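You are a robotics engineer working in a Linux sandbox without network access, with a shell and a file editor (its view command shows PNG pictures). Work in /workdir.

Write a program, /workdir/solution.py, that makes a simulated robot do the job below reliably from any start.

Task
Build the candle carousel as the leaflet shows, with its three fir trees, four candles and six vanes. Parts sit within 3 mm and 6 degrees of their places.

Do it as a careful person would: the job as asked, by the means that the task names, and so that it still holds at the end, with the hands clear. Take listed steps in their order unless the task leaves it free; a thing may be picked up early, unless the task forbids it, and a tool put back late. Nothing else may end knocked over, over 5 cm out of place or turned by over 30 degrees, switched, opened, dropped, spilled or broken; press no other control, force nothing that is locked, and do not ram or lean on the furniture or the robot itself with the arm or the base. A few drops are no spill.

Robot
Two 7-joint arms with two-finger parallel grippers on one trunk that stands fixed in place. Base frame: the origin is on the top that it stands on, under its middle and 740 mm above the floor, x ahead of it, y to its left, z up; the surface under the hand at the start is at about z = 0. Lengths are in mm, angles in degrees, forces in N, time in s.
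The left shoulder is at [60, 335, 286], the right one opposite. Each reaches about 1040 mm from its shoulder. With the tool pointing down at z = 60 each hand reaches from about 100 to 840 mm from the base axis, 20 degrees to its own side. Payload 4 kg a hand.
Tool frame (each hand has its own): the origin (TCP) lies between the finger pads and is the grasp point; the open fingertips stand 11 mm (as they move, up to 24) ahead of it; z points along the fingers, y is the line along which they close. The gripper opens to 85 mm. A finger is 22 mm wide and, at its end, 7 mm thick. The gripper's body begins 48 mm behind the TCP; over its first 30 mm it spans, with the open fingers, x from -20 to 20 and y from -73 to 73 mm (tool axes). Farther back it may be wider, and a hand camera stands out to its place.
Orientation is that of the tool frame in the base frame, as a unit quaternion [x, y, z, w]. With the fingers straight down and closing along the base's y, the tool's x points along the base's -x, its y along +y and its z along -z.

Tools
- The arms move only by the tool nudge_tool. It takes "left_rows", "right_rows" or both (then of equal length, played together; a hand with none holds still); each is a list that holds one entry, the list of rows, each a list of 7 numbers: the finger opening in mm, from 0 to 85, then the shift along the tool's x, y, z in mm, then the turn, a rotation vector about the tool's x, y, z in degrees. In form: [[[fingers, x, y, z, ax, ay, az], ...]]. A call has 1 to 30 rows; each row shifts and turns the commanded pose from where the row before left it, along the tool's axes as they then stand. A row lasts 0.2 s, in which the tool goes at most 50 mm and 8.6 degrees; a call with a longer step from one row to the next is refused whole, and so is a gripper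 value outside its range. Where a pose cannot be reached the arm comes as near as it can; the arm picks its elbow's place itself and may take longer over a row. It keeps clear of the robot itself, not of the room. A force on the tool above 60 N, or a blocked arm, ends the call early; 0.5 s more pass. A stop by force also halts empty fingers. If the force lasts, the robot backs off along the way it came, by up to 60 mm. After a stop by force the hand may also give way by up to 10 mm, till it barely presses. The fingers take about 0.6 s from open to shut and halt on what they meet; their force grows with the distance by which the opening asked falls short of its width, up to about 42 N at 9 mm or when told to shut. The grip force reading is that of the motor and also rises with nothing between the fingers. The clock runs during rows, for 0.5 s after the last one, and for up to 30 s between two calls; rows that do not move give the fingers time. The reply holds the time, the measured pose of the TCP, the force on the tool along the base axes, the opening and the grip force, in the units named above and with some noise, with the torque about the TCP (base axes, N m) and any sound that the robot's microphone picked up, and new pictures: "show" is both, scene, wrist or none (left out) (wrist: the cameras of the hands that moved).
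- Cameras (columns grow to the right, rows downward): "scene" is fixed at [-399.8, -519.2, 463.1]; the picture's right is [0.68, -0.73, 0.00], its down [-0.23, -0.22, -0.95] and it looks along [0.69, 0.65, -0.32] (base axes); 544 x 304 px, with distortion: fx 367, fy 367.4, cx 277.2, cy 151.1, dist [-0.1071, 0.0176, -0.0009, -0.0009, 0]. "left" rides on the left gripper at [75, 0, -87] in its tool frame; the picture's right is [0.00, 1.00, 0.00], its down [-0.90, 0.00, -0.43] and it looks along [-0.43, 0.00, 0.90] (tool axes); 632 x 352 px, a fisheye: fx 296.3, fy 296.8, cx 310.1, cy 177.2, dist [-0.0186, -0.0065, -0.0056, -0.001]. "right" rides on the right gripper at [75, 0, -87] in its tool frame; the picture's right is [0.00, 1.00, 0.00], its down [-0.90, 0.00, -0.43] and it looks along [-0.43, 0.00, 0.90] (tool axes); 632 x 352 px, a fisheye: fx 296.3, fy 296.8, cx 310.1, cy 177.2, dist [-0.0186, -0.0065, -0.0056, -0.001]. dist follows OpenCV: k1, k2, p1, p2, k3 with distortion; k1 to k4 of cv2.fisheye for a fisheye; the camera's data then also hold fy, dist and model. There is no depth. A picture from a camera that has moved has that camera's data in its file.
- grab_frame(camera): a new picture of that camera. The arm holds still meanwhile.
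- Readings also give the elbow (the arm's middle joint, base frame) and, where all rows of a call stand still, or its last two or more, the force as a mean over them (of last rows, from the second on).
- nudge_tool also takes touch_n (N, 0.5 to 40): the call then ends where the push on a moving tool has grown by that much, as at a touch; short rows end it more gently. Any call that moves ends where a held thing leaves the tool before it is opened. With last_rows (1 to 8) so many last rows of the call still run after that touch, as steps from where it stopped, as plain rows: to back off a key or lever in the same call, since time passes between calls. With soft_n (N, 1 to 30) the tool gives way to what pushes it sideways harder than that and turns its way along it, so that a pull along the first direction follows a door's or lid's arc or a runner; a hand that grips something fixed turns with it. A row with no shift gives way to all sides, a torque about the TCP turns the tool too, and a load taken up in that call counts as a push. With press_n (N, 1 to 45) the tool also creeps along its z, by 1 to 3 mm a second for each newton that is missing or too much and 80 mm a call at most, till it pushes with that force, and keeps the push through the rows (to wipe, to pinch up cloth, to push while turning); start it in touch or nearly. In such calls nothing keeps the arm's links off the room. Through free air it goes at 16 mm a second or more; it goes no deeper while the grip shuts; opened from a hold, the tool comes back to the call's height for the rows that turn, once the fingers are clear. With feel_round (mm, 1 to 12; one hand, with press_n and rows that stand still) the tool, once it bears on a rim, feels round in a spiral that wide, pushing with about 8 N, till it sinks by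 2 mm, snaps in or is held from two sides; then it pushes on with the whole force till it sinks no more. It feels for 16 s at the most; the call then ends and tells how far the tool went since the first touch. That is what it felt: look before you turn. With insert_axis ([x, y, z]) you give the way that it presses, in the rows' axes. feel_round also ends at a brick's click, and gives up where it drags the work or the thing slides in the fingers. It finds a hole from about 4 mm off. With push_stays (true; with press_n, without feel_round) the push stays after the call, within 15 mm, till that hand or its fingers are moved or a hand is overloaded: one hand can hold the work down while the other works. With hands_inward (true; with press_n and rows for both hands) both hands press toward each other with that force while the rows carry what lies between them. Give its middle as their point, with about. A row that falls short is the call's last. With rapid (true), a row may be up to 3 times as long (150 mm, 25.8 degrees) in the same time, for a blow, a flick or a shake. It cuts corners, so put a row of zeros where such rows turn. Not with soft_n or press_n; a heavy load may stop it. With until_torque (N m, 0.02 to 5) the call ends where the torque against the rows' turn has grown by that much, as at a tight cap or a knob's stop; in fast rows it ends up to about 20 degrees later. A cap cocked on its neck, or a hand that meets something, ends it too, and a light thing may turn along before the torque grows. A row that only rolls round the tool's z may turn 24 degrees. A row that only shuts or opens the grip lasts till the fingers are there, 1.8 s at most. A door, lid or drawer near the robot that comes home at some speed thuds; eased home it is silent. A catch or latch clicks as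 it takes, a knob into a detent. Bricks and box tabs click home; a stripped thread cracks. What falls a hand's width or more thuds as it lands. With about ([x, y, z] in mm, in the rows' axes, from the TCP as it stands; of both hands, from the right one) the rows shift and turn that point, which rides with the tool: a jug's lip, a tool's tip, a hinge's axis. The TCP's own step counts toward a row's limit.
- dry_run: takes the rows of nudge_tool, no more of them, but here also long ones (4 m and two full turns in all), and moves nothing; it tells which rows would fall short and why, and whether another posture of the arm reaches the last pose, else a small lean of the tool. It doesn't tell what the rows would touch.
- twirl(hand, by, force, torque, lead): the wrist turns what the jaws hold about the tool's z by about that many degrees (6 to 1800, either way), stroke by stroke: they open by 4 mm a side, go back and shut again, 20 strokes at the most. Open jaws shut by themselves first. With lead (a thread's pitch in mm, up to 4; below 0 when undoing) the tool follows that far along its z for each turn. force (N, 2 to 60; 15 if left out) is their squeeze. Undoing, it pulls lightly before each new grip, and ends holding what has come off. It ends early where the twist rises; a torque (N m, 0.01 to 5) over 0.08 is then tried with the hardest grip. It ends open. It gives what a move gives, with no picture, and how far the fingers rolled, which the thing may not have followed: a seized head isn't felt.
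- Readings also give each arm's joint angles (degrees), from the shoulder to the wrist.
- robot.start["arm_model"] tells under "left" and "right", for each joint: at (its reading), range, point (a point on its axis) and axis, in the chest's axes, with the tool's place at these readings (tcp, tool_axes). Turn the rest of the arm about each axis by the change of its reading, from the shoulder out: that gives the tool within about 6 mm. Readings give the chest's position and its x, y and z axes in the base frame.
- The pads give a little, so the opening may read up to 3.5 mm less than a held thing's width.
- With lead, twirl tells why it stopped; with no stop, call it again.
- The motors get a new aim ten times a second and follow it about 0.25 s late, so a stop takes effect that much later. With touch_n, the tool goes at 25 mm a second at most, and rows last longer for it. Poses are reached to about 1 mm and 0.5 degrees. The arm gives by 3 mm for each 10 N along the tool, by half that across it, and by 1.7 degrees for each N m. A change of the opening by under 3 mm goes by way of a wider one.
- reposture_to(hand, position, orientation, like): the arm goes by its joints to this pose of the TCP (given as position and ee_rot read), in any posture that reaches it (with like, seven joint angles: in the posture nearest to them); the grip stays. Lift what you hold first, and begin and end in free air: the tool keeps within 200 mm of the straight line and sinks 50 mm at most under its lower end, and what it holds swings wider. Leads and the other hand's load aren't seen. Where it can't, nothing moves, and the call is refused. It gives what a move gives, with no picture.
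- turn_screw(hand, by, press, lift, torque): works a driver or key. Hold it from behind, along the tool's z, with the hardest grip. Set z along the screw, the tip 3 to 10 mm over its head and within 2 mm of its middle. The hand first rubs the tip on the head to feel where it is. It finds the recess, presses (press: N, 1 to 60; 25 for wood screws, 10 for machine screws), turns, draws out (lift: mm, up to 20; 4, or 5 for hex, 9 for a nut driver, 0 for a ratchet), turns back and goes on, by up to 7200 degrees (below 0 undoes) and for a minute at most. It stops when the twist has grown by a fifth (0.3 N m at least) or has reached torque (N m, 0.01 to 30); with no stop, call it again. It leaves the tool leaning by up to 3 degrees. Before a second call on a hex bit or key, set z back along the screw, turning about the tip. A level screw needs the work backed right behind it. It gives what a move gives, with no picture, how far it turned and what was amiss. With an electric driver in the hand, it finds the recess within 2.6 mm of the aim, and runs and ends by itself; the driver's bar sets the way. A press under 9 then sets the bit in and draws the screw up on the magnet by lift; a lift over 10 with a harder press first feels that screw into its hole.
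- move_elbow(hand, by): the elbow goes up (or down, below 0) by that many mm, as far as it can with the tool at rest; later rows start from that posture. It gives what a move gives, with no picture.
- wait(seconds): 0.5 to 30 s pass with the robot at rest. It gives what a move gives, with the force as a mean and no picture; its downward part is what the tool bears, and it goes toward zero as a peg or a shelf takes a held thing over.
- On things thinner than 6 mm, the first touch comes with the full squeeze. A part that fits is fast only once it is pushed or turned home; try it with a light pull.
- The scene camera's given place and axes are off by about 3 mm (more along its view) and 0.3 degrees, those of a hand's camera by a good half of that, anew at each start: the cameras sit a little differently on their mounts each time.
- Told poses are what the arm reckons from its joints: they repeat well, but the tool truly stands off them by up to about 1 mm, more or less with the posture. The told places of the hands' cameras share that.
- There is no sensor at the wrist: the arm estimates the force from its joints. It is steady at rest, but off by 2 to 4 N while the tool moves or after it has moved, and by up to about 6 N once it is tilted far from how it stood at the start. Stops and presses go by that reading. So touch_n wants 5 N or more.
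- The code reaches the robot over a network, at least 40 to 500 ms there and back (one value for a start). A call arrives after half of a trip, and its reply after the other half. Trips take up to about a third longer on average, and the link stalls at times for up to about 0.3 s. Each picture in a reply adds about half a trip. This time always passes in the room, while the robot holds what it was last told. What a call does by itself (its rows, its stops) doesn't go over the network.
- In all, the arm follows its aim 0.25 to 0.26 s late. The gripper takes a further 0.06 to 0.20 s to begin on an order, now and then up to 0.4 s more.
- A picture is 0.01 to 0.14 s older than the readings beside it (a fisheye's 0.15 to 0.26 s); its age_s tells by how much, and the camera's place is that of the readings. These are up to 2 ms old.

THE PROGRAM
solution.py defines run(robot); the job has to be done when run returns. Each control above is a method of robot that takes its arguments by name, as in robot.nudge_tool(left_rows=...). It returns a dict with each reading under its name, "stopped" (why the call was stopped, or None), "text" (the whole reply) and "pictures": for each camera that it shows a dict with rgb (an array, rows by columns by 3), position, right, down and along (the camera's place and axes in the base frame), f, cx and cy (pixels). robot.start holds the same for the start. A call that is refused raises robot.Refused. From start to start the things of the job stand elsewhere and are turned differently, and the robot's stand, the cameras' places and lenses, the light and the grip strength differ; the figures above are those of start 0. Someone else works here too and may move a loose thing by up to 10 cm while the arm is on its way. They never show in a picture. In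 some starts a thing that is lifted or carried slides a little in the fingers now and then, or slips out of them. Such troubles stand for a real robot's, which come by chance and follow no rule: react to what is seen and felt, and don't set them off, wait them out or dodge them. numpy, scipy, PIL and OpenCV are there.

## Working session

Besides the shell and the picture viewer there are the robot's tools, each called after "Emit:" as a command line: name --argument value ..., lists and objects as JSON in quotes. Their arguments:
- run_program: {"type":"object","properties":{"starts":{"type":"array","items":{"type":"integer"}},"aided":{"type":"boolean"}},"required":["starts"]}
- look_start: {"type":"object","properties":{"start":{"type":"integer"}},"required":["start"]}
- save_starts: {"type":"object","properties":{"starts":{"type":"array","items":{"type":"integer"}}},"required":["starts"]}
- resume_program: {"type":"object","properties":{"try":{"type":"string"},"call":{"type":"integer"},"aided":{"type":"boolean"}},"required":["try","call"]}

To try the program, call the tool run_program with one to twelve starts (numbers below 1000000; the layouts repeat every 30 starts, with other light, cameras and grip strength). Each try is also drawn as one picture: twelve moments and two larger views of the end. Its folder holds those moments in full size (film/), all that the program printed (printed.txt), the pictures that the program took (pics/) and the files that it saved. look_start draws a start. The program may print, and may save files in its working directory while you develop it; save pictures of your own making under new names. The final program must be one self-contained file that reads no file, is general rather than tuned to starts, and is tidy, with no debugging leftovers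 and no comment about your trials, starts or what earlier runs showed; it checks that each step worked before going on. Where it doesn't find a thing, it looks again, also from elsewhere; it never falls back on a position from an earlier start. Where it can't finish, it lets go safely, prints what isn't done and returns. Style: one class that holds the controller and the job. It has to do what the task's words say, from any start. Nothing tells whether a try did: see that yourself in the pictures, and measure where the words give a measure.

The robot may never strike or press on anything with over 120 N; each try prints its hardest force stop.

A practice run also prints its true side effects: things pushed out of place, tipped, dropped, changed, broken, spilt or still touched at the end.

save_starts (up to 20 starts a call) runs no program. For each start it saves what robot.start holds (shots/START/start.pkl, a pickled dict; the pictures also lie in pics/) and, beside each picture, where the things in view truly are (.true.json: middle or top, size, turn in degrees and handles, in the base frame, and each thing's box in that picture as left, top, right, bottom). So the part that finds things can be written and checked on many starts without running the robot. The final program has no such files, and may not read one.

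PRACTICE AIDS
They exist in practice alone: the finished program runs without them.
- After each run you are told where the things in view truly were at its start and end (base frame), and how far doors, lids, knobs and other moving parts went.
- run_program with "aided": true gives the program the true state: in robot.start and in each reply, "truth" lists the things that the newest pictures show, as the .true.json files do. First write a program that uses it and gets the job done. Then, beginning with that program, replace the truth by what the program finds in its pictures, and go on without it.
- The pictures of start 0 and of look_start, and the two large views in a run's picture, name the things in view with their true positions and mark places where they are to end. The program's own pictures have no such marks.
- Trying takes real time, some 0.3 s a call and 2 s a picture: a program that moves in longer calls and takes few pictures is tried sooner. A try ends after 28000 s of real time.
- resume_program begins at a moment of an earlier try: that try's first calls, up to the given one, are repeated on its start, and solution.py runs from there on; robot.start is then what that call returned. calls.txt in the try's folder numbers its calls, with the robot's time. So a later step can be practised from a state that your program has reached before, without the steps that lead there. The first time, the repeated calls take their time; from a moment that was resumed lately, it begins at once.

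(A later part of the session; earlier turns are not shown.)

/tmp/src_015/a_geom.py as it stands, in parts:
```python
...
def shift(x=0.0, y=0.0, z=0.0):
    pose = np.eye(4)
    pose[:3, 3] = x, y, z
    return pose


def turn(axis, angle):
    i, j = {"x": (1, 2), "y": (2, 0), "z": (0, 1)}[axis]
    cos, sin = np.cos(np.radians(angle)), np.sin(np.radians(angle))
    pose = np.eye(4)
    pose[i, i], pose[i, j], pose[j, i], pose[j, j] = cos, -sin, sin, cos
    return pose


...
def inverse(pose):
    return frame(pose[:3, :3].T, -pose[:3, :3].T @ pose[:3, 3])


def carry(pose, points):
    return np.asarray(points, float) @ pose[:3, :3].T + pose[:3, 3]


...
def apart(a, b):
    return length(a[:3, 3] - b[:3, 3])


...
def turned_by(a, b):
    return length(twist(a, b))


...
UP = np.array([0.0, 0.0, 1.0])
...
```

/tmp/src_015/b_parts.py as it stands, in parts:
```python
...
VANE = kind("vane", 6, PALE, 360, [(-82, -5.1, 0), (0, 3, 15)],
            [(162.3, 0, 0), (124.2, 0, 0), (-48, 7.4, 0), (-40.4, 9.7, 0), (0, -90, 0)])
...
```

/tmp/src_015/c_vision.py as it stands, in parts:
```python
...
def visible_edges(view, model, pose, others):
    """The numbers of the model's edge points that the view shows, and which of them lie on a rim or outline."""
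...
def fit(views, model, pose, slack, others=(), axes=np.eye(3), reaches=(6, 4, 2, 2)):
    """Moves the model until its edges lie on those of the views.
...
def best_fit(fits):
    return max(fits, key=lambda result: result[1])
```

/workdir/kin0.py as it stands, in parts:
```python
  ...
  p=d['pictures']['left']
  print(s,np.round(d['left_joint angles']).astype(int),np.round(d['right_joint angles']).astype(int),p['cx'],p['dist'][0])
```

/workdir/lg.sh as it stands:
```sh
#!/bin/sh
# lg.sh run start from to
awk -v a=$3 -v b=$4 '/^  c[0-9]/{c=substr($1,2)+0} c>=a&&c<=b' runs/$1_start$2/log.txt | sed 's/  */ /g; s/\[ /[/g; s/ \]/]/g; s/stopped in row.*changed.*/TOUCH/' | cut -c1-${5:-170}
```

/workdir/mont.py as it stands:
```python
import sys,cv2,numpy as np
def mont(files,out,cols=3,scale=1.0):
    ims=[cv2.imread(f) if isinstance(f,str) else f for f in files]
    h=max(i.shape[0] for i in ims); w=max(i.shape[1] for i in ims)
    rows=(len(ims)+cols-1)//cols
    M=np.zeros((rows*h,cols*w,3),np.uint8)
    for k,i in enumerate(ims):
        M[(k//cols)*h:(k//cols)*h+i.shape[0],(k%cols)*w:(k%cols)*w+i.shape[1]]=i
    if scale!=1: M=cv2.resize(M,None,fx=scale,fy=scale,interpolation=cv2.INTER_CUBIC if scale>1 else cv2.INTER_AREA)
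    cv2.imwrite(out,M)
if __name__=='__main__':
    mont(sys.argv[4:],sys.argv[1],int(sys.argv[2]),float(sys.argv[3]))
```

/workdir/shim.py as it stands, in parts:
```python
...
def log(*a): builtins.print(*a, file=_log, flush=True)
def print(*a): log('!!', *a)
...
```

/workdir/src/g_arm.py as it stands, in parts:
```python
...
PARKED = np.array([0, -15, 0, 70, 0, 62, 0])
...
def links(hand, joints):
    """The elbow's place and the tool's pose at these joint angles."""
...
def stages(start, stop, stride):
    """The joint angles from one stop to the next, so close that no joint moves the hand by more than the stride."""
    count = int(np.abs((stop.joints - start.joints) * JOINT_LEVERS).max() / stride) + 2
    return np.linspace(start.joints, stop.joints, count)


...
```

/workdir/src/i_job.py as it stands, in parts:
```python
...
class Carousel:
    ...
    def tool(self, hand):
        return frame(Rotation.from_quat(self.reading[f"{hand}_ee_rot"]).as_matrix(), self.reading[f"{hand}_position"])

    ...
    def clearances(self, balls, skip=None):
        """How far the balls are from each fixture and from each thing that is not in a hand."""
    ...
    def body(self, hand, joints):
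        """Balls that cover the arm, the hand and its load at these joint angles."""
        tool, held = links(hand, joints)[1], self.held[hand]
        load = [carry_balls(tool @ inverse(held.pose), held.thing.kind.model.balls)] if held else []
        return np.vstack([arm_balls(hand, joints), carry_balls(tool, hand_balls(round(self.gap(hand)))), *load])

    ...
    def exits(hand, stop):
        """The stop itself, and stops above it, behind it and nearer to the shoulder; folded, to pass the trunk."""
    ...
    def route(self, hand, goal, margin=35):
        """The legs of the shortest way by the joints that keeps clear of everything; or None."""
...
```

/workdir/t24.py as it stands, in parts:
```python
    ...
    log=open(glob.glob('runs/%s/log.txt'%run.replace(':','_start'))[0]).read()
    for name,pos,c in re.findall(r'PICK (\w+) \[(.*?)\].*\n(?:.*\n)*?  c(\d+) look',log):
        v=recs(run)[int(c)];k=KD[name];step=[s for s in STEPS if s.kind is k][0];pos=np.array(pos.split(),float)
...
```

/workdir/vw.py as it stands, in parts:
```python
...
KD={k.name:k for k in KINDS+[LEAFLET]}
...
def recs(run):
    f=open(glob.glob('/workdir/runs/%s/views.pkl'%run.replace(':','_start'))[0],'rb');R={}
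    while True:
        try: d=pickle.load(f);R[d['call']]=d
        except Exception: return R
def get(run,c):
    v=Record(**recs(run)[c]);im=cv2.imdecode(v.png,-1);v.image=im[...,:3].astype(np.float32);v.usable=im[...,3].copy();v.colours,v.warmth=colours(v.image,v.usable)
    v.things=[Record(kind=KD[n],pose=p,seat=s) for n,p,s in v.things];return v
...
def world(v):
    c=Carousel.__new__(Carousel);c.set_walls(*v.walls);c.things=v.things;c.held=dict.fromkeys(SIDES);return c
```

```bash
cd /workdir; python3 st.py 016 | cut -c1-170 | grep -v 'locate turntable\|locate hub' | head -150
```

```text
== 016_start112
  40 grip turntable 0.82 [3.3 0.1 2.9] [ 3.7 -1.9  5.8]
  180 !! Setback: the right hand did not get hold of the socket
  194 SEEK got 0.62 [ 357.2 -232.9 -0.3] [-0. 0. 0.] cpu 4
  238 locate socket 0.43 [0.  0.5 0.8] [-0. -0.  0.]
  744 !! inspected: least 0.55 vane, highest 0.9 socket vanes [182. 181.9 181.5 182.4 181.7 181.4]
  747 !! The carousel is built.
  END 1493 s sim, 1717 s real, 747 calls | in 20 meet 10 setd 0 ref 0 vane@449:-0.3/33 vane@664:-0.3/33
== 016_start115
  c48 131s r gl {'touch_n': 9} [374.9 34.2 65.5] err [ 0.8 -1.2 5.2] F [-0.2 0.5 1.6] gap 27.9 stopped in row the force on the tool changed b !!arm 12
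  c49 133s r gl [374.9 34.2 70.7] err [ 1.2 -2. 0. ] F [1.2 0.1 1.3] gap 38.0 !!arm 12
  131 !! Setback: the left hand did not get hold of the socket
  158 SEEK got 0.79 [239. 79.6 -0.7] [ 0. -0. 0.] cpu 4
  581 !! Setback: the left hand did not get to its goal:
  582 !! Setback: the left hand did not get to its goal:
  c725 1372s l gl {'touch_n': 9} [167.2 366.5 26.1] err [ 0.4 -2.2 0.4] F [ 2.6 -1.9 1.3] gap 26.0 !!arm 15
  728 grip vane 0.94 [-1.4  0.   4.4] [0.1 1.4 0.3]
  803 !! inspected: least 0.51 candle, highest 2.0 socket vanes [182.3 180.2 182.6 182.2 182.7 182.1]
  805 !! The carousel is built.
  END 1562 s sim, 1818 s real, 805 calls | in 20 meet 10 setd 0 ref 1 vane@408:-0.4/9 vane@471:-1.7/9 vane@568:-1.2/42 vane@662:-1.3/33
== 016_start118
  c530 991s l gl {'touch_n': 9} [ 45.3 203.1 29. ] err [ 0.6 -0.9 -0.4] F [ 2.8 -1.4 0.1] gap 25.8 !!arm 13
  c531 992s l gl [ 45.3 203.1 29. ] err [ 0.4 -0.9 0. ] F [ 2.7 -1.5 1.1] gap 13.3 !!arm 13
  760 !! inspected: least 0.54 vane, highest 0.8 socket vanes [181.4 182.8 181.6 182.9 181.8 181.7]
  762 !! The carousel is built.
  END 1455 s sim, 1724 s real, 762 calls | in 20 meet 12 setd 0 ref 0 vane@599:-0.1/9 vane@669:-0.8/9
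== 016_start119
  c1 2s l gl [468.6 275.4 400. ] err [ 0.5 -0.2 0.2] F [ 1.4 -0.2 0.2] gap 85.2 !!arm -20
  c46 120s r gl {'touch_n': 9} [320.9 87.1 104.8] err [-0.2 -0.3 0.6] F [-2.1 0.7 -1.6] gap 26.0 !!arm 8
  c47 122s r gl {'touch_n': 9} [320.9 87.1 65. ] err [-0.4 -0.8 5.4] F [-1.5 0.5 5.4] gap 26.0 !!arm -19
  c48 123s r gl [320.5 86.3 70.4] err [-0.1 -0.1 0. ] F [-1.1 0.6 -0.1] gap 36.4 !!arm -19
  c49 124s r gl [320.5 86.3 100.4] err [-0.2 -0.2 -3.7] F [-0.9 0.9 -0.6] gap 36.4 !!arm 4
  109 SEEK got 0.50 [ 456.6 -121.3 21.2] [ 70.7 79. -180. ] cpu 2
  139 grip tree 0.79 [0.3 1.4 1.8] [-1.7  5.9 -1.6]
  171 !! Setback: the right hand did not get to its goal:
  272 locate socket 0.43 [0.2 0.4 0.2] [-0.  0.  0.]
  c343 636s l gl {'touch_n': 9} [ 132. -173.8 77.6] err [0.1 0.5 0.2] F [2.7 0.4 0.9] gap 31.6 !!arm 3
  c344 638s l gl [ 132. -173.8 77.6] err [0.1 0.4 0.6] F [2.3 0.5 0.9] gap 13.6 !!arm 3
  561 grip vane 0.90 [6.4 0.3 1.7] [-0.1  3.5  0. ]
  728 !! inspected: least 0.46 vane, highest 1.3 socket vanes [182.7 183.3 183. 182.8 183. 182.5]
  730 !! The carousel is built.
  END 1353 s sim, 1608 s real, 730 calls | in 20 meet 8 setd 0 ref 0 tree@169:2.3/23 vane@461:-0.4/9 vane@524:-0.8/9 vane@582:-1.0/9 vane@642:-0.3/9
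== 016_start61
  159 locate socket 0.44 [-0.2  0.2  0.9] [-0. -0. -0.]
  472 !! Setback: the left hand did not get hold of the vane
  496 SEEK got 0.76 [180.1 344.1 4. ] [ 75.8 -5.1 -82. ] cpu 12
  689 !! Setback: the left hand did not get hold of the vane
  716 SEEK got 0.77 [170.9 346.1 3.9] [ 75.6 -5.1 -82. ] cpu 10
  724 !! Setback: the left hand did not get hold of the vane
  746 SEEK got 0.73 [160.7 348.1 4.3] [ 72.8 -5.1 -82. ] cpu 9
  751 !! Setback: the left hand did not get to its goal:
  773 SEEK got 0.78 [153.9 350.7 4.5] [ 69.9 -5.1 -82. ] cpu 13
  c781 1515s l gl {'touch_n': 9} [153.7 376.1 32.6] err [-0.2 0.8 0.4] F [-0.4 -0.5 1.4] gap 22.9 !!arm 11
  c782 1516s l gl [153.7 376.1 32.6] err [-0.3 0.8 0.9] F [0.3 0. 3.9] gap 14.0 !!arm 11
  784 grip vane 0.56 [-5.8 -2.7  0.2] [ -2.1 -13.8   2.5]
  798 grip vane 0.64 [ 3.   1.  -1.9] [-7.7  8.9  1.4]
  850 !! inspected: least 0.51 candle, highest 1.5 turntable vanes [181. 180.9 181.1 181.1 182.3 182.9]
  852 !! The carousel is built.
  END 1659 s sim, 1911 s real, 852 calls | in 20 meet 12 setd 0 ref 1 vane@392:-0.7/9
== 016_start62
  658 !! inspected: least 0.56 tree, highest 1.1 socket vanes [182.4 182.8 183.5 182. 183.3 182. ]
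  661 !! The carousel is built.
  END 1234 s sim, 1421 s real, 661 calls | in 20 meet 10 setd 0 ref 0 vane@531:0.1/9
== 016_start64
  158 locate socket 0.41 [-0.3  0.5  0.7] [ 0. -0.  0.]
  204 locate socket 0.43 [0.6 0.5 0.7] [-0.  0.  0.]
  551 grip vane 0.81 [-0.2  0.5  4.7] [ 3.9  5.3 -0.8]
  612 !! inspected: least 0.56 tree, highest 1.2 tree vanes [183. 181.9 183. 182.6 182.5 181.8]
  614 !! The carousel is built.
  END 1363 s sim, 1507 s real, 614 calls | in 20 meet 6 setd 0 ref 0
== 016_start67
  62 SEEK got 0.68 [418.2 -30.2 -0.3] [20.5 0. -0. ] cpu 20
  c349 709s l rep [622.2 484.6 194.1] err [-0.5 0.2 -0.2] F [-1.8 0. 1.1] gap 23.7 !!arm 12
  c350 710s l gl [622.2 484.6 194.1] err [-0.2 0. 0.3] F [-1.9 0. 0.9] gap 50.4 !!arm 12
  c352 712s l gl [622.9 484.2 194.4] err [-0.1 -0.2 -0.2] F [-1. 0.7 1.1] gap 50.4 !!arm 11
  c353 717s l gl {'touch_n': 9} [622.9 484.2 114.4] err [ 0. -0.1 -0.7] F [1. 0.4 2. ] gap 50.4 !!arm 11
  c354 718s l gl [622.9 484.2 114.4] err [ 0.1 0.1 -0.1] F [0.7 1.1 1.9] gap 31.2 !!arm 11
  c355 720s l gl [622.9 484.2 194.4] err [-0.4 0.3 0.3] F [ 0. 0.1 -0.5] gap 31.2 !!arm 11
  680 !! inspected: least 0.54 vane, highest 1.7 socket vanes [181.9 182.1 181.7 181.7 182. 182.1]
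  683 !! The carousel is built.
  END 1353 s sim, 1541 s real, 683 calls | in 20 meet 8 setd 0 ref 0 socket@185:-0.1/9
== 016_start68
  462 grip vane 0.77 [-16.1  -0.2  13.4] [ -0.2 -26.1   0.8]
  462 LAYDOWN
  492 SEEK got 0.77 [202. 101.1 4. ] [-98.9 -5.1 -82. ] cpu 14
  555 grip vane 0.58 [ 0.  -0.4  4.7] [-2.6 -2.9  0.8]
  804 !! inspected: least 0.46 candle, highest 1.2 socket vanes [182.9 184.1 182.8 181.9 183.3 183.4]
  806 !! The carousel is built.
  END 1584 s sim, 1843 s real, 806 calls | in 20 meet 14 setd 0 ref 0 socket@219:-0.0/9 vane@708:-1.0/9
== 016_start70
  c152 308s r rep [ 681.2 -330.2 110.4] err [ 0. -0.4 -0.1] F [-0.5 0. 0.8] gap 36.0 !!arm 13
  c153 309s r gl [ 681.2 -330.2 110.4] err [ 0. -0.3 -0.1] F [ 0.2 -0.8 0. ] gap 48.0 !!arm 13
  c155 311s r gl [ 682.2 -328.2 111.2] err [-0.1 -0.4 -0.1] F [ 0.3 -0.2 -0.7] gap 48.0 !!arm 12
  c156 315s r gl {'touch_n': 9} [ 682.2 -328.2 41.2] err [ 0.2 -0.3 -1.2] F [ 0.1 -0.2 0.2] gap 48.0 !!arm 12
  c157 316s r gl [ 682.2 -328.2 41.2] err [ 0.2 -0.3 -0.7] F [ 0.6 -0.1 0. ] gap 27.6 !!arm 12
  c158 317s r gl [ 682.2 -328.2 111.2] err [-0.3 -0.1 -0.2] F [ 0.1 -0.4 -0.8] gap 27.6 !!arm 12
  208 !! Setback: the right hand did not get hold of the socket
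  221 SEEK got 0.70 [ 617.6 -451.2 0. ] [ 0. -0. -0.] cpu 3
  243 locate socket 0.40 [ 0.1 -0.5 -0.1] [-0.  0.  0.]
  403 grip vane 0.71 [-15.5   0.2  14.7] [  0.  -25.3   0.3]
  403 LAYDOWN
  428 SEEK got 0.90 [ 460.8 -283.2 4.5] [117.1 -5.1 -82. ] cpu 12
  774 locate candle 0.43 [ 0.3  1.6 -1. ] [-0.  0. -0.]
  774 !! inspected: least 0.43 candle, highest 1.8 turntable vanes [182.6 182.6 180.8 184. 182.3 183.3]
  776 !! The carousel is built.
  END 1491 s sim, 1771 s real, 776 calls | in 20 meet 11 setd 0 ref 0 vane@680:-0.1/9
== 016_start72
  52 SEEK got 0.77 [ 350.5 -282.5 0. ] [ 0. -0. 0.] cpu 3
  c155 310s l rep [ 129.1 -169.3 109.8] err [-0.4 -0.9 -0.7] F [-0.1 -0.1 -0.9] gap 48.5 !!arm 14
  c157 313s l gl [ 128.7 -167.1 110.3] err [-0. 0.2 -0.2] F [-0.4 -0.8 -2.2] gap 48.5 !!arm 15
  c158 316s l gl {'touch_n': 9} [ 128.7 -167.1 40.3] err [-0. 0.1 -1.4] F [-1.2 -0.3 0.4] gap 48.5 !!arm 8
  c159 318s l gl [ 128.7 -167.1 40.3] err [-0.3 0.2 -0.1] F [-1. -0.3 -0.5] gap 28.8 !!arm 8
  c160 319s l gl [ 128.7 -167.1 110.3] err [ 0.4 -0.1 -0.4] F [-0.8 0.3 -2.8] gap 28.8 !!arm 15
  272 grip candle 0.95 [ 2.3 -0.  -5. ] [0.3 1.2 0.1]
  718 !! inspected: least 0.45 candle, highest 0.9 socket vanes [181.7 181.3 181.5 182. 183.1 182.4]
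  720 !! The carousel is built.
  END 1284 s sim, 1537 s real, 720 calls | in 20 meet 8 setd 0 ref 0 vane@542:-1.0/9 vane@623:-1.6/33
== 016_start99
  c1 1s l gl [385.6 250.3 400. ] err [0. 0. 0.4] F [-2. 1.6 -2.4] gap 85.1 !!arm -79
  c6 16s l rep [404.6 250.9 358.8] err [ 0.4 0.1 -0.3] F [-0.5 1.2 -0.9] gap 85.1 !!arm 3
  357 !! Setback: the right hand did not get hold of the vane
  374 SEEK got 0.79 [128.6 213.1 3.1] [165.6 -5.1 -82. ] cpu 17
  620 !! Setback: there is no free way for the right hand
  621 !! Setback: there is no free way for the right hand
  622 !! Setback: there is no free way for the right hand
  627 LAYDOWN
  628 LAYDOWN
  629 LAYDOWN
  630 LAYDOWN
  631 LAYDOWN
  632 LAYDOWN
  633 LAYDOWN
  634 LAYDOWN
  634 LAYDOWN
  634 !! Not done: 1 x vane not in place.
  END 1234 s sim, 1602 s real, 634 calls | in 19 meet 12 setd 0 ref 0 turntable@48:-2.9/4 vane@451:0.0/9 vane@482:-1.3/9 vane@549:-1.8/33
```

```bash
cd /workdir; ./lg.sh 016 99 596 634 260 | uniq | head -70
```

```text
 c596 1057s l rep [236.8 143.3 284.6] err [-0.3 -0. -0.1] F [0.7 1. 2.1] gap 11.8 
 c597 1059s l rep [238.2 130.2 267.] err [0.4 -0.2 0.4] F [-1.7 1.6 -0.5] gap 11.8 
 c598 look l
 grip vane merit 0.92 at [12.7 -0.1 42.3] d [0.1 0. 0.] [-0. -0.1 -0.]
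 locate hub merit 0.75 [279.5 104.4 176.4] [-91.6 -0. -0.] d [0.1 0.2 0.1] [-0. -0. 0.7]
 c599 1061s l gl [244.7 125.7 249.6] err [0.3 0.7 0.4] F [-1. 1.3 1.4] gap 11.8 
 c600 1064s l gl {'touch_n': 7} [244.7 125.7 233.6] err [-0. 0.4 -0.7] F [-1.6 3.2 2.5] gap 11.8 
 c601 1066s l gl {'touch_n': 9} [244.7 125.7 220.8] err [-0.4 0.1 3.3] F [-2.6 2.8 2.6] gap 11.8 TOUCH
 LOWERED vane height -1.0 calls 3 off [0.4 0.1]
 c602 1067s l gl [244.7 125.7 224.1] err [0.3 -0.2 0.2] F [0. 1.7 -0.5] gap 21.8 
 c603 1068s l gl [244.7 125.7 254.1] err [0.2 0.4 0.6] F [-1.9 3. -2.5] gap 21.8 
 c604 look l
 locate vane merit 0.82 [256.5 119. 181.9] [148. 0. 0.] d [0.9 -0. -1.] [0. 0. -0.3]
 c605 1070s l gl [244.7 125.7 299.6] err [-0.3 0.5 -0.1] F [-1. 0.9 -2.2] gap 21.8 
PICK vane [128.6 213.1 3.1] right grip 72 [103.5 191.4 30.4] [165.6 -5.1 163.] cost 7.0 cpu 0.6
 c606 1074s l rep [431.4 165.6 484.8] err [-0.8 -0.4 -0.2] F [-0.9 4.6 -1.3] gap 21.8 
 c607 1076s l rep [484.4 330. 732.3] err [-0.4 0.1 -0.1] F [-2.9 3. -0.7] gap 21.8 
 c608 1079s r rep [480.7 -103.3 227.] err [0.3 -0.5 0.] F [0.1 -0.2 0.4] gap 20.0 
 c609 1081s r rep [358.5 22.9 250.6] err [0.5 0.3 -0.4] F [0.5 -0.2 -0.8] gap 20.0 
 c610 1083s r rep [238. 105. 288.2] err [0.4 -0. 0.2] F [-0.5 -0.4 0.4] gap 20.0 
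 c611 1085s r rep [104.1 170.1 357.] err [-0.1 -0.2 0.3] F [0.1 0.5 -0.3] gap 20.0 
 c612 1087s r rep [104.1 170.1 167.] err [0.1 -0.9 -0.5] F [-0.1 0.4 0.4] gap 20.0 
 c613 1089s r rep [103.5 191.4 100.4] err [0.2 0.2 -0.5] F [0.6 0.2 0.3] gap 20.0 
 c614 1090s r gl [103.5 191.4 100.4] err [0.2 0. -0.4] F [0.2 0.6 0.1] gap 22.9 
 c615 look r
 locate vane merit 0.89 [128.2 214.3 4.3] [165.6 -5.1 -82.] d [-0.4 1.2 1.2] [-0. 0. -0.]
 c616 1091s r gl [103.1 192.6 100.5] err [-0.4 0. -0.5] F [-0.2 1. 0.7] gap 22.9 
 c617 1095s r gl {'touch_n': 9} [103.1 192.6 30.5] err [0. -1.3 0.3] F [-0.5 1. 0.7] gap 22.9 
 c618 1096s r gl [103.1 192.6 30.5] err [-0.1 -0.4 2.4] F [0.1 0.7 3.3] gap 13.3 
 c619 1098s r gl [103. 192.2 102.9] err [-0.7 -0.7 -1.6] F [-0.1 0.5 -0.6] gap 13.3 
 c620 look r
 grip vane merit 0.85 at [-20.9 21.5 23.8] d [0.2 0.5 1.5] [-0.1 2. -0.1]
MEET right ['[478.6 -118.7 93.5] [89.9 -44. -179.9]', '[478.6 -47.7 133.7] [134.6 34.5 -150.8]'] cpu 0.8
 noroute right [63.5 37.3 -30.1 106.5 37.5 26.9 47.4] [-0.5 42. 0. 112.1 -65.3 49.9 145.1] [(0, 18), (14, -9), (16, -3), (17, -9), (18, -34), (19, -15), (21, 5), (22, -5), (23, -1), (24, 17), (25, 2), (26, -13), (27, 9), (29, 19), (30, 1), (31, 11), (32, 7), (
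 noroute right [63.5 37.3 -30.1 106.5 37.5 26.9 47.4] [0 -15 0 70 0 62 0] [(18, 16), (31, 0), (32, -7), (33, -20)] arm 149 goal 509
!! Setback: there is no free way for the right hand
 c621 look r
 grip vane merit 0.86 at [-20.9 21.5 23.8] d [-0. -0. 0.] [-0.2 0.3 0.1]
MEET right ['[478.6 -118.6 93.5] [90. -43.9 -180.]', '[478.6 -47.8 133.8] [134.4 34.5 -151.]'] cpu 6.7
 noroute right [63.5 37.3 -30.1 106.5 37.5 26.9 47.4] [-0.4 41.9 0. 112.1 -65.2 49.8 145.] [(0, 18), (14, -9), (16, -3), (17, -10), (18, -34), (19, -15), (21, 5), (22, -6), (23, -1), (24, 17), (25, 2), (26, -13), (27, 9), (29, 19), (30, 1), (31, 11), (32, 7), 
 noroute right [63.5 37.3 -30.1 106.5 37.5 26.9 47.4] [0 -15 0 70 0 62 0] [(18, 16), (31, 0), (32, -7), (33, -20)] arm 149 goal 509
!! Setback: there is no free way for the right hand
 c622 look r
 grip vane merit 0.88 at [-20.9 21.5 23.8] d [-0. 0. -0.1] [-0.1 0.1 0.]
MEET right ['[463.6 -37.7 165.7] [81.6 -5.6 146.]', '[486.4 40.1 157.2] [89.9 82.3 -173.1]'] cpu 6.3
 noroute right [63.5 37.3 -30.1 106.5 37.5 26.9 47.4] [52. 24.8 0. 116.9 61.9 30.4 -24.9] [(14, -26), (17, 13), (18, -34), (19, -21), (20, 12), (21, -7), (24, -6), (25, -8), (30, 19), (31, -15), (32, -17), (33, -29), (34, -33), (35, -37)] arm 149 goal 351
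 noroute right [63.5 37.3 -30.1 106.5 37.5 26.9 47.4] [0 -15 0 70 0 62 0] [(18, 16), (31, 0), (32, -7), (33, -20)] arm 149 goal 509
!! Setback: there is no free way for the right hand
 c623 look r
 grip vane merit 0.87 at [-21. 21.5 23.7] d [-0. -0.1 -0.] [-0.1 0.1 0.1]
MEET right ['[424. -112.3 138.7] [125.3 -73.7 179.7]', '[400.5 -78.9 209.] [160.8 11.2 -172.]'] cpu 7.6
 noroute right [63.6 37.3 -30.1 106.5 37.5 26.9 47.4] [-2.8 60.8 0. 87. -49.6 94.4 155.1] [(0, -1), (14, -18), (16, -15), (17, -12), (18, -48), (19, -20), (21, -1), (22, -10), (23, -7), (24, 4), (25, -7), (26, -12), (27, -9), (29, 11), (30, -4), (31, 3), (32, 
 noroute right [63.6 37.3 -30.1 106.5 37.5 26.9 47.4] [0 -15 0 70 0 62 0] [(18, 16), (31, 0), (32, -7), (33, -20)] arm 149 goal 509
!! Setback: there is no free way for the right hand
 c624 look r
 grip vane merit 0.91 at [-21. 21.5 23.7] d [-0. -0. -0.] [-0.1 0.1 0.]
MEET right ['[411.1 -112.9 247.2] [63.6 -5.6 -146.]', '[437.2 -36.3 238.8] [149.1 20.7 -98.2]'] cpu 11.9
 noroute right [63.5 37.3 -30.1 106.5 37.5 26.9 47.4] [13.4 32.5 0. 83.5 -24.9 88.7 58.1] [(14, -29), (17, 6), (18, -37), (19, -24), (21, -6), (22, -1), (24, 2), (25, -10), (26, 9), (30, 16), (31, -15), (32, -20), (33, -32), (34, -35), (35, -30)] arm 149 goal 
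 noroute right [63.5 37.3 -30.1 106.5 37.5 26.9 47.4] [0 -15 0 70 0 62 0] [(18, 16), (31, 0), (32, -7), (33, -20)] arm 149 goal 509
!! Setback: there is no free way for the right hand
 c625 look r
 grip vane merit 0.88 at [-21. 21.4 23.7] d [0. -0. -0.] [-0. 0. 0.]
MEET right ['[476.8 -188.4 151.7] [121.7 -31.9 130.7]', '[450.7 -117.9 182.7] [97.2 53.3 158.]'] cpu 12.7
 noroute right [63.5 37.3 -30.1 106.5 37.5 26.9 47.4] [-14.8 34.2 0. 137.4 -103.5 54. -139.2] [(0, 5), (14, -14), (16, 11), (17, -8), (18, -20), (19, -10), (23, -12), (25, 16), (26, -3), (27, -7), (30, 13), (31, 16), (32, 9), (33, -16), (34, -34), (35, -38)] a
 noroute right [63.5 37.3 -30.1 106.5 37.5 26.9 47.4] [0 -15 0 70 0 62 0] [(18, 16), (31, 0), (32, -7), (33, -20)] arm 149 goal 509
!! Setback: there is no free way for the right hand
 c626 look r
 grip vane merit 0.89 at [-21. 21.5 23.7] d [-0. 0. 0.] [0. 0. -0.]
MEET right ['[463.8 -180.7 138.7] [55.4 -73.7 179.7]', '[487.2 -147.3 209.1] [90.7 11.2 -172.1]'] cpu 13.4
 noroute right [63.5 37.3 -30.1 106.5 37.5 26.9 47.4] [-22. 55.3 0. 142.2 -107.3 78.3 -162.5] [(0, -28), (7, 15), (14, -14), (17, 19), (18, -18), (19, 4), (23, -13), (26, -5), (27, 1), (33, -21), (34, -20), (35, -44)] arm 149 goal 641
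```

View /workdir/runs/016_start99/film.png

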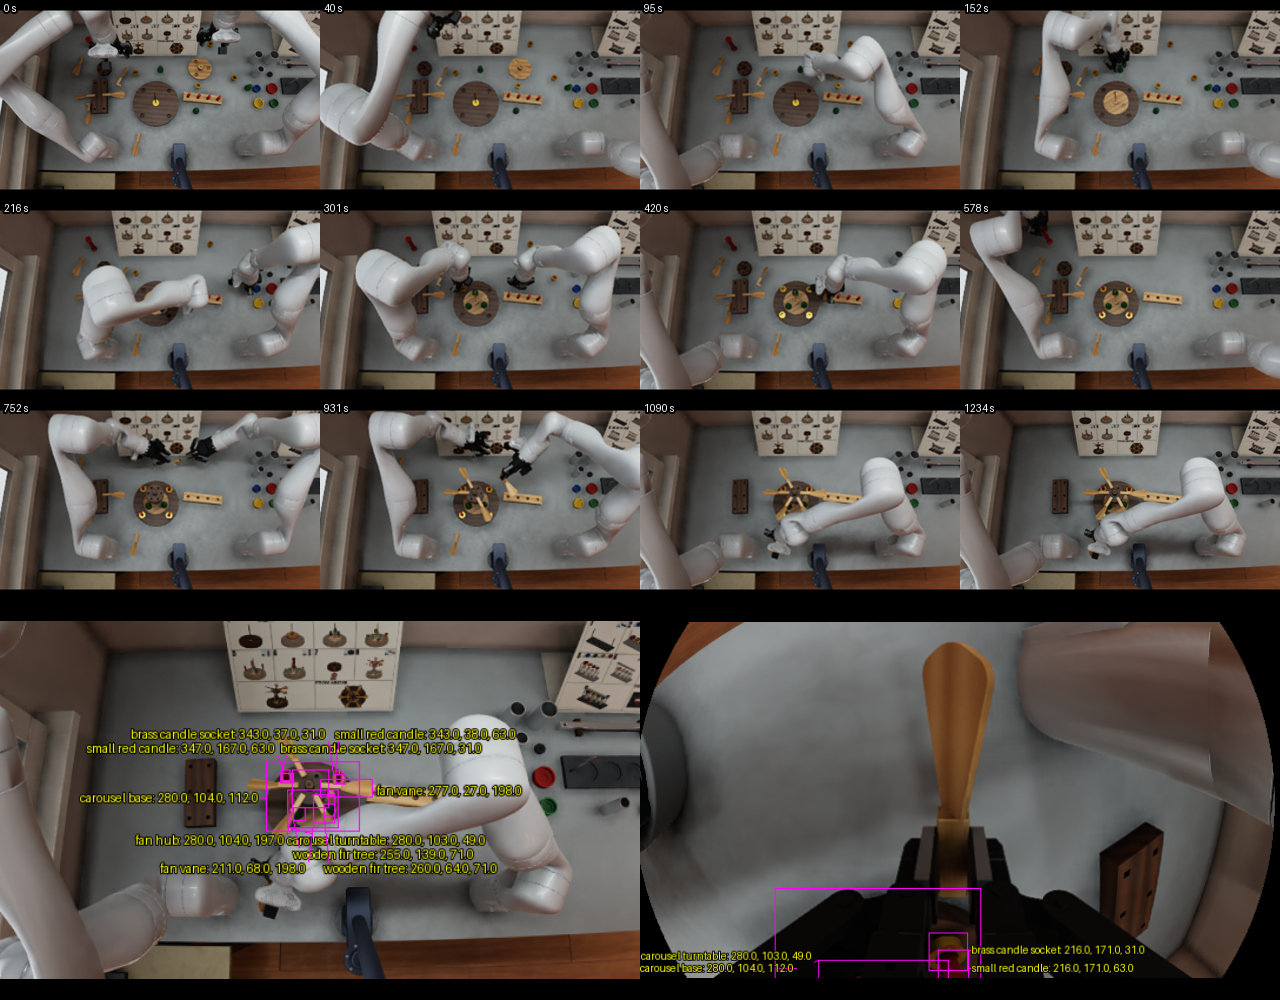

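```bash
cd /workdir; cat > t40.py <<'E'
from vw import *
v=get('015:99'.replace('015','016'),620);c=world(v)
q=np.array([63.5,37.3,-30.1,106.5,37.5,26.9,47.4]);h='right'
T=v.tool;th=min([t for t in c.things if t.kind is VANE],key=lambda t:apart(t.pose,T))
c.held[h]=Record(thing=th,pose=v.held[h][1]);c.aim={h:T};c.reading={'right_joint angles':q,'left_joint angles':PARKED,'right_finger_gap':13,'left_finger_gap':22}
st=Record(tool=T,joints=q)
def room(a,b):
    r=c.clearances(np.vstack([c.body(h,j) for j in stages(a,b,12)]));return [(i,round(r[i])) for i in np.flatnonzero(r<25).tolist()]
print(room(st,st))
for e in c.exits(h,st): print(e.tool[:3,3],e.joints,room(st,e))
g=Record(tool=links(h,PARKED)[1],joints=PARKED)
for m in(35,12): print(c.route(h,g,m))
for e in c.exits(h,st): print(e.tool[:3,3],room(e,g))
E
python3 t40.py | cut -c1-220; ./lg.sh 016 99 348 358 200
```

```text
[(33, 4)]
[102.4 191.4 100.8] [ 63.5  37.3 -30.1 106.5  37.5  26.9  47.4] [(33, 4)]
[102.89 170.23 167.52] [ 62.12  26.74 -30.   107.    21.84  33.36  60.76] [(33, 1)]
[ 94.29  91.73 100.8 ] [ 60.95  27.18 -30.   125.82  44.1   16.82  37.67] [(7, -2), (8, -9), (33, 4), (35, 6)]
[102.4 191.4 150.8] [ 63.31  30.78 -30.   104.3   25.67  32.94  57.59] [(33, 1)]
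[102.89 170.23 217.52] [ 61.65  22.15 -30.   102.49  15.11  41.21  66.75] [(33, -2)]
[ 94.29  91.73 150.8 ] [ 59.93  19.82 -30.   122.3   21.1   24.03  59.75] [(8, -9), (33, 4), (35, 23)]
[ 84.57 -27.88 150.8 ] [ 54.75   5.14 -30.   141.19   1.52  16.87  79.13] [(7, -2), (8, -34), (33, 4), (35, 15)]
[102.4 191.4 210.8] [ 62.91  25.3  -30.    99.26  17.4   41.82  64.89] [(33, -3)]
[102.89 170.23 277.52] [ 61.2   18.01 -30.    95.73  10.37  51.22  70.9 ] [(33, -6)]
[ 94.29  91.73 210.8 ] [ 58.47  12.65 -30.   116.63   8.64  35.04  71.55] [(8, -9), (33, 3)]
[ 84.57 -27.88 210.8 ] [ 50.09  -5.19 -30.   133.88 -10.64  33.73  92.37] [(8, -28), (33, 3)]
[102.4 191.4 290.8] [ 62.62  20.19 -30.    90.22  11.52  54.81  70.02] [(12, 16), (33, -6)]
[102.89 170.23 357.52] [ 61.2   14.91 -30.    84.4    7.45  65.07  73.46] [(12, 15), (33, -8)]
[ 94.29  91.73 290.8 ] [ 56.56   6.08 -30.   106.93   1.85  50.27  77.85] [(8, -9), (33, -5)]
[ 84.57 -27.88 290.8 ] [ 43.56 -13.8  -30.   122.41 -15.06  53.49  98.2 ] [(8, -24), (33, -1), (35, 5)]
[102.4 191.4 390.8] [ 63.39  17.58 -30.    74.9    8.99  72.15  72.46] [(11, 23), (12, -5), (33, -8)]
[102.89 170.23 457.52] [ 63.19  15.15 -30.    65.65   7.51  83.46  73.92] [(11, 19), (12, -8), (33, -9)]
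[ 94.29  91.73 390.8 ] [ 55.24   2.56 -30.    91.53  -0.66  68.74  79.89] [(8, -9), (33, -11)]
[ 84.57 -27.88 390.8 ] [ 36.68 -17.94 -30.   105.76 -16.75  74.11 100.43] [(8, -20), (33, -10), (35, 24)]
None
None
[102.4 191.4 100.8] [(18, 12), (21, 21), (31, -2), (32, -7), (33, -21)]
[102.89 170.23 167.52] [(18, 21), (32, 10), (33, -7)]
[ 94.29  91.73 100.8 ] [(7, -2), (8, -9), (14, -6), (18, -17), (19, -9), (31, -11), (32, -8), (33, -14), (34, 2), (35, -13)]
[102.4 191.4 150.8] [(32, -2), (33, -10)]
[102.89 170.23 217.52] [(33, 1)]
[ 94.29  91.73 150.8 ] [(8, -9), (14, -2), (18, -4), (19, 24), (31, 16), (32, 5), (33, -5), (34, 13), (35, -1)]
[ 84.57 -27.88 150.8 ] [(7, 1), (8, -21), (34, 19), (35, -7)]
[102.4 191.4 210.8] [(12, 17), (33, 8)]
[102.89 170.23 277.52] []
[ 94.29  91.73 210.8 ] [(8, -9)]
[ 84.57 -27.88 210.8 ] [(8, -20), (35, 20)]
[102.4 191.4 290.8] [(12, 20)]
[102.89 170.23 357.52] []
[ 94.29  91.73 290.8 ] [(8, -9)]
[ 84.57 -27.88 290.8 ] [(8, -19)]
[102.4 191.4 390.8] []
[102.89 170.23 457.52] []
[ 94.29  91.73 390.8 ] [(8, -9)]
[ 84.57 -27.88 390.8 ] [(8, -18)]
 c348 643s l rep [484.4 330. 732.3] err [-0.2 -0.1 0.1] F [-2.6 3.5 -0.2] gap 30.7 
 c349 646s r rep [526.5 -89.3 542.6] err [0.4 -0.1 -0.1] F [1. 0.7 -0.4] gap 22.9 
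 c350 648s r rep [374.9 115.9 342.3] err [0.1 -0.7 0.5] F [1.2 1.5 0.9] gap 22.9 
 c351 650s r rep [104.8 162.8 169.1] err [-0.1 0.4 0.4] F [-0.2 0.9 1.] gap 22.9 
 c352 652s r rep [104.2 184.1 102.5] err [0.3 -0.1 0.] F [0.5 0.7 1.] gap 22.9 
 c353 look r
 locate vane merit 0.90 [127. 206.4 5.2] [165.7 -5.1 -82.] d [-2.4 0.6 -1.] [0. -0.3 0.]
 c354 654s r gl [101.9 184.6 101.4] err [0.5 -0.6 -0.1] F [-0.1 1.3 0.] gap 22.9 
 c355 657s r gl {'touch_n': 9} [101.9 184.6 31.4] err [0.1 -0.3 -0.] F [-0.5 1.1 0.7] gap 22.9 
 c356 658s r gl [101.9 184.6 31.4] err [0.5 -0.6 5.5] F [-0.6 -2.8 9.] gap 0.0 
 c357 660s r gl [102.4 184. 36.9] err [0. -0.2 0.3] F [0.1 0.7 0.6] gap 22.9 
!! Setback: the right hand did not get hold of the vane
 c358 662s r gl [102.4 184. 106.9] err [-0.5 -0.3 -4.6] F [-1.7 1.8 1.7] gap 22.9 
SEEK vane [127. 206.4 5.2] [165.7 -5.1 -82.]
```

```bash
cd /workdir; for r in "462 473" "683 690" "716 725" "746 752" "773 785"; do ./lg.sh 016 61 $r 150 | grep -E 'PICK|touch_n|locate|!!|gap 0|grip v'; done; python3 vw.py 016:68 -z $(grep -E '^  c(45[0-9]|46[0-2]) look' runs/016_start68/log.txt | awk '{print substr($1,2)}' | tail -2) -rz 462 016:70 -z $(grep -E '^  c(39[0-9]|40[0-3]) look' runs/016_start70/log.txt | awk '{print substr($1,2)}' | tail -2) -rz 403
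```

```text
 locate vane merit 0.85 [403.3 6.7 181.2] [-31.9 -0. 0.] d [-0.5 0.4 -1.3] [0. 0. -0.1]
PICK vane [186.2 344.4 4.2] left grip 60 [180.1 365.2 31.9] [78.4 -5.1 -147.] cost 10.4 cpu 0.5
 locate vane merit 0.81 [186.9 342.3 4.5] [78. -5.1 -82.] d [0.7 -2.1 0.3] [-0. 0.4 -0.1]
 c470 840s l gl {'touch_n': 9} [181. 363.1 32.3] err [-0.2 0.2 0.6] F [0.9 0.2 1.8] gap 22.9 
 c471 841s l gl [181. 363.1 32.3] err [1.8 -0.5 2.6] F [4.3 -1.5 8.2] gap 0.0 
!! Setback: the left hand did not get hold of the vane
 locate vane merit 0.78 [181. 342.8 3.9] [75.6 -5.1 -82.] d [0.3 0.4 0.1] [0. -0.1 0.]
 c687 1270s l gl {'touch_n': 9} [176.4 363.2 32.2] err [-0.1 0.6 0.4] F [0.6 0.6 0.4] gap 22.9 
 c688 1272s l gl [176.4 363.2 32.2] err [0.3 -0.3 2.9] F [2.3 -1.6 8.2] gap 0.0 
!! Setback: the left hand did not get hold of the vane
 locate vane rack merit 0.80 [338. 336.8 0.4] [-0.1 -0. 0.] d [-0.1 -0.1 -0.5] [0. -0. 0.]
PICK vane [170.9 346.1 3.9] left grip 61 [166.3 366.4 32.2] [64.1 -21.7 -144.3] cost 9.3 cpu 0.3
 locate vane merit 0.78 [171.9 345.3 4.2] [75.6 -5.1 -82.] d [0.9 -0.8 0.3] [-0. 0. -0.]
 c722 1366s l gl {'touch_n': 9} [167.3 365.7 32.3] err [-0.4 0.6 1.] F [0.3 0.8 -0.5] gap 23.2 
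 c723 1367s l gl [167.3 365.7 32.3] err [0.1 -0.1 2.9] F [1.9 -0.4 5.3] gap 0.0 
!! Setback: the left hand did not get hold of the vane
 locate vane rack merit 0.80 [338. 337.1 0.8] [-0. -0. 0.] d [0. 0.3 0.3] [0. -0. 0.]
PICK vane [160.7 348.1 4.3] left grip 54 [156.7 369.4 32.1] [-107.2 5.1 147.] cost 9.9 cpu 0.3
 c747 1434s l gl [250. 195.3 310.] err [0.2 0.1 0.3] F [0.7 1.2 0.7] gap 0.0 
 c748 1438s l rep [246.3 237. 211.4] err [0.6 0. -0.1] F [0.4 -0.2 -0.4] gap 0.0 
 c749 1441s l rep [204.2 287. 133.8] err [0.2 -0. -0.1] F [0.5 -0.7 -0.7] gap 0.0 
!! refused it found no way there; nothing moved [31.8 21.7 -0.8 130.8 9.5 58.4 -47.7] [22.2 30.2 0. 143. 6.8 42.7 1.4] [-0.9 -15. -0.3 70. -0.5 62. 0.
 c750 1441s l rep [132.8 327.2 87.1] err [71.6 -40.2 46.6] F [0.5 -0.7 -0.7] gap 0.0 
 c751 1444s l gl [132.8 327.2 87.1] err [7.2 -4. 5.7] F [1.8 -0.5 1.3] gap 0.0 
!! Setback: the left hand did not get to its goal: 
PICK vane [160.7 348.1 4.3] left grip 54 [156.7 369.4 32.1] [-107.2 5.1 147.] cost 9.9 cpu 0.4
 c752 1447s l rep [151.8 345.8 96.5] err [0. 0.1 0.1] F [1.1 0.4 0.9] gap 0.0 
PICK vane [153.9 350.7 4.5] left grip 63 [153.2 378. 32.4] [90.5 24.8 -143.3] cost 8.9 cpu 0.4
 locate vane merit 0.86 [154.1 348.7 4.7] [69.4 -5.1 -82.] d [0.2 -2. 0.2] [-0. 0.4 -0.1]
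 c781 1515s l gl {'touch_n': 9} [153.7 376.1 32.6] err [-0.2 0.8 0.4] F [-0.4 -0.5 1.4] gap 22.9 !!arm 11
 c782 1516s l gl [153.7 376.1 32.6] err [-0.3 0.8 0.9] F [0.3 0. 3.9] gap 14.0 !!arm 11
 grip vane merit 0.56 at [-13.6 21.7 36.8] d [-5.8 -2.7 0.2] [-2.1 -13.8 2.5]
```

View /workdir/v/a.png

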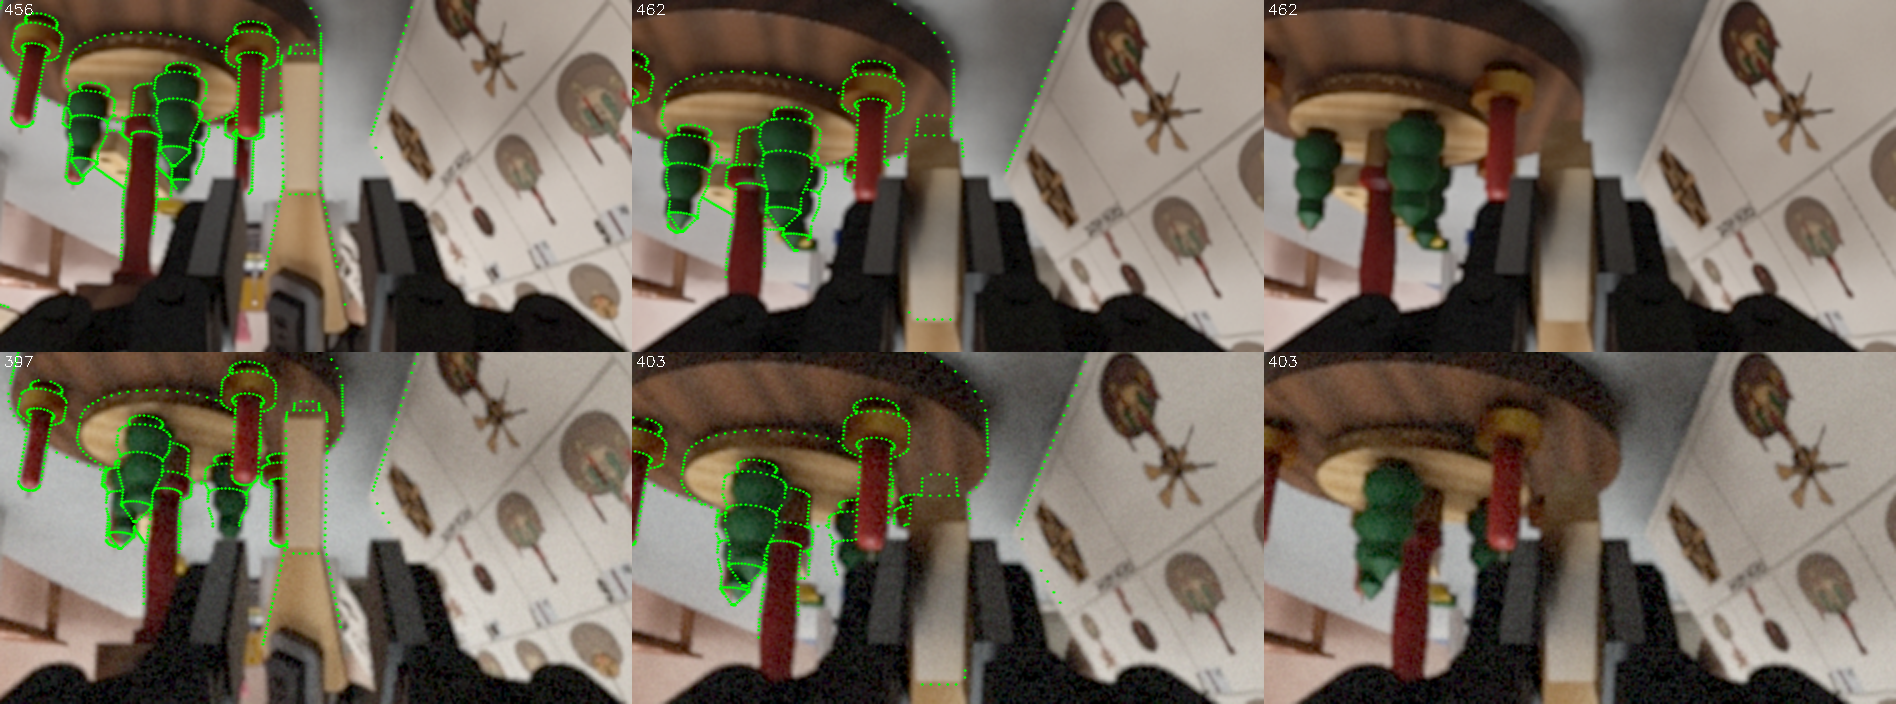

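```bash
cd /workdir; cat > t41.py <<'E'
from vw import *
import os,re
for d in sorted(glob.glob('runs/01[2-6]*')):
    run=os.path.basename(d).replace('_start',':');recs.cache_clear();cs=[]
    for l in open(d+'/log.txt'):
        m=re.match(r'  c(\d+) look',l)
        if m: c=int(m[1])
        m=re.match(r' grip (.*) merit (\S+) .* d \[(.*?)\] \[(.*?)\]',l)
        if m and c<1100 and (np.linalg.norm(np.array(m[3].split(),float))>4.5 or np.linalg.norm(np.array(m[4].split(),float))>8): cs.append(c)
    for c in cs:
        v=get(run,c);n,hp=v.held[v.hand];M=KD[n].model
        def refit(slide, slack=(3, 0.7, 3, 1, 5, 1), reaches=(14, 10, 6, 4, 2, 2)):
            return fit([v],M,v.tool@shift(z=15)@slide@shift(z=-15)@inverse(hp),slack,axes=v.tool[:3,:3],reaches=reaches)
        p,s=refit(np.eye(4),(0.7,0.5,0.7,0.5,1,1),(3,2,2))
        q,t=best_fit(refit(shift(z=o)@turn('y',a)) for o,a in (product((0,7),range(-36,37,12)) if s<.55 else [(0,0)]))
        N=lambda p:visible_edges(v,M,p,())[1].sum()
        g=carry(hp,UP*18)
        nxt=[k for k in recs(run) if k>c and recs(run)[k]['hand']==v.hand][:2];H=[recs(run)[k]['held'][v.hand] for k in nxt]
        back=round(turned_by(H[1][1],hp)) if len(H)>1 and H[1] else None
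        print(run,c,n,'prior %.2f %d/%d'%(s,s*N(p),N(p)),'slid %.2f %d/%d'%(t,t*N(q),N(q)),'turn',round(turned_by(p,q)),'pad point',(carry(inverse(v.tool)@q,g)-UP*18).round(),'next',back)
E
python3 t41.py
```

```text
012:43 404 vane prior 0.33 29/89 slid 0.51 39/79 turn 5 pad point [-1. -1.  4.] next None
012:44 566 vane prior 0.22 23/105 slid 0.54 61/112 turn 36 pad point [ 0. -3. 11.] next 36
012:44 588 vane prior 0.39 42/109 slid 0.68 64/94 turn 26 pad point [-2. -0. -9.] next 153
013:41 363 socket prior 0.24 16/68 slid 0.42 21/51 turn 31 pad point [ 0.  0. -4.] next 31
013:41 445 socket prior 0.32 16/50 slid 0.55 29/55 turn 7 pad point [ 1. -0.  8.] next 65
013:41 448 socket prior 0.38 21/55 slid 0.63 48/76 turn 57 pad point [-3.  0.  7.] next 58
013:42 308 candle prior 0.38 17/47 slid 0.94 50/53 turn 9 pad point [ 0. -0. -2.] next 9
013:47 576 vane prior 0.38 19/51 slid 0.65 39/61 turn 7 pad point [ 6. -1. -0.] next 92
013:47 703 vane prior 0.42 42/99 slid 0.89 106/119 turn 3 pad point [ 3. -0.  1.] next None
013:51 123 tree prior 0.45 53/118 slid 0.79 95/121 turn 11 pad point [3. 1. 4.] next None
013:51 801 vane prior 0.69 82/119 slid 0.91 108/119 turn 1 pad point [1. 0. 2.] next None
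014:53 377 hub prior 0.27 22/83 slid 0.74 70/95 turn 2 pad point [3. 0. 9.] next None
014:55 398 hub prior 0.40 33/84 slid 0.78 62/81 turn 10 pad point [ 2. -0.  5.] next None
014:55 655 vane prior 0.34 29/87 slid 0.62 54/87 turn 6 pad point [-1. -1.  5.] next None
014:59 237 candle prior 0.63 27/43 slid 0.85 41/48 turn 9 pad point [-2.  0.  0.] next 10
014:59 371 hub prior 0.71 137/194 slid 0.94 182/193 turn 8 pad point [-1.  0.  0.] next None
015:60 667 vane prior 0.55 42/78 slid 0.94 74/80 turn 2 pad point [-4. -0.  4.] next 153
015:69 511 vane prior 0.38 14/37 slid 0.76 28/37 turn 24 pad point [-3.  0.  8.] next None
015:69 514 vane prior 0.47 15/33 slid 0.90 24/27 turn 30 pad point [ 4. -1. -1.] next None
015:80 599 vane prior 0.74 31/43 slid 0.92 47/51 turn 9 pad point [-0.  0.  2.] next 8
015:83 601 vane prior 0.61 24/40 slid 0.86 31/37 turn 2 pad point [ 2.  0. -4.] next None
015:85 577 vane prior 0.41 28/68 slid 0.53 25/48 turn 30 pad point [ 3. -1. -8.] next 29
015:85 590 vane prior 0.12 7/58 slid 0.31 19/61 turn 37 pad point [ 4.  1. -2.] next 38
015:85 604 vane prior 0.22 14/65 slid 0.63 22/36 turn 42 pad point [ 5. -1.  5.] next 42
015:85 616 vane prior 0.46 6/13 slid 0.62 24/39 turn 32 pad point [ 2. -0. -1.] next 41
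015:85 619 vane prior 0.00 0/5 slid 0.50 6/12 turn 9 pad point [-2.  0.  5.] next 23
015:85 625 vane prior 0.09 5/53 slid 0.56 15/27 turn 33 pad point [ 2. -0.  4.] next 18
015:85 638 vane prior 0.00 0/6 slid 0.62 9/15 turn 15 pad point [ 3. -0.  6.] next 14
016:115 728 vane prior 0.83 80/96 slid 0.94 95/101 turn 1 pad point [-1.  0.  4.] next None
016:119 561 vane prior 0.47 55/117 slid 0.90 103/115 turn 3 pad point [1. 0. 1.] next 1
016:61 784 vane prior 0.20 20/101 slid 0.56 64/114 turn 14 pad point [-1. -3.  4.] next None
016:61 798 vane prior 0.48 52/108 slid 0.64 68/106 turn 11 pad point [ 1. -1. -1.] next 163
016:64 551 vane prior 0.40 40/103 slid 0.81 76/94 turn 6 pad point [-1.  1.  1.] next None
016:68 462 vane prior 0.50 20/40 slid 0.77 27/36 turn 26 pad point [-4. -0. 11.] next None
016:68 555 vane prior 0.43 42/99 slid 0.58 52/90 turn 4 pad point [-0. -1.  3.] next None
016:70 403 vane prior 0.49 20/41 slid 0.71 23/33 turn 25 pad point [-4.  0. 12.] next 102
016:72 272 candle prior 0.65 30/46 slid 0.95 39/41 turn 1 pad point [ 1.  0. -5.] next None
```

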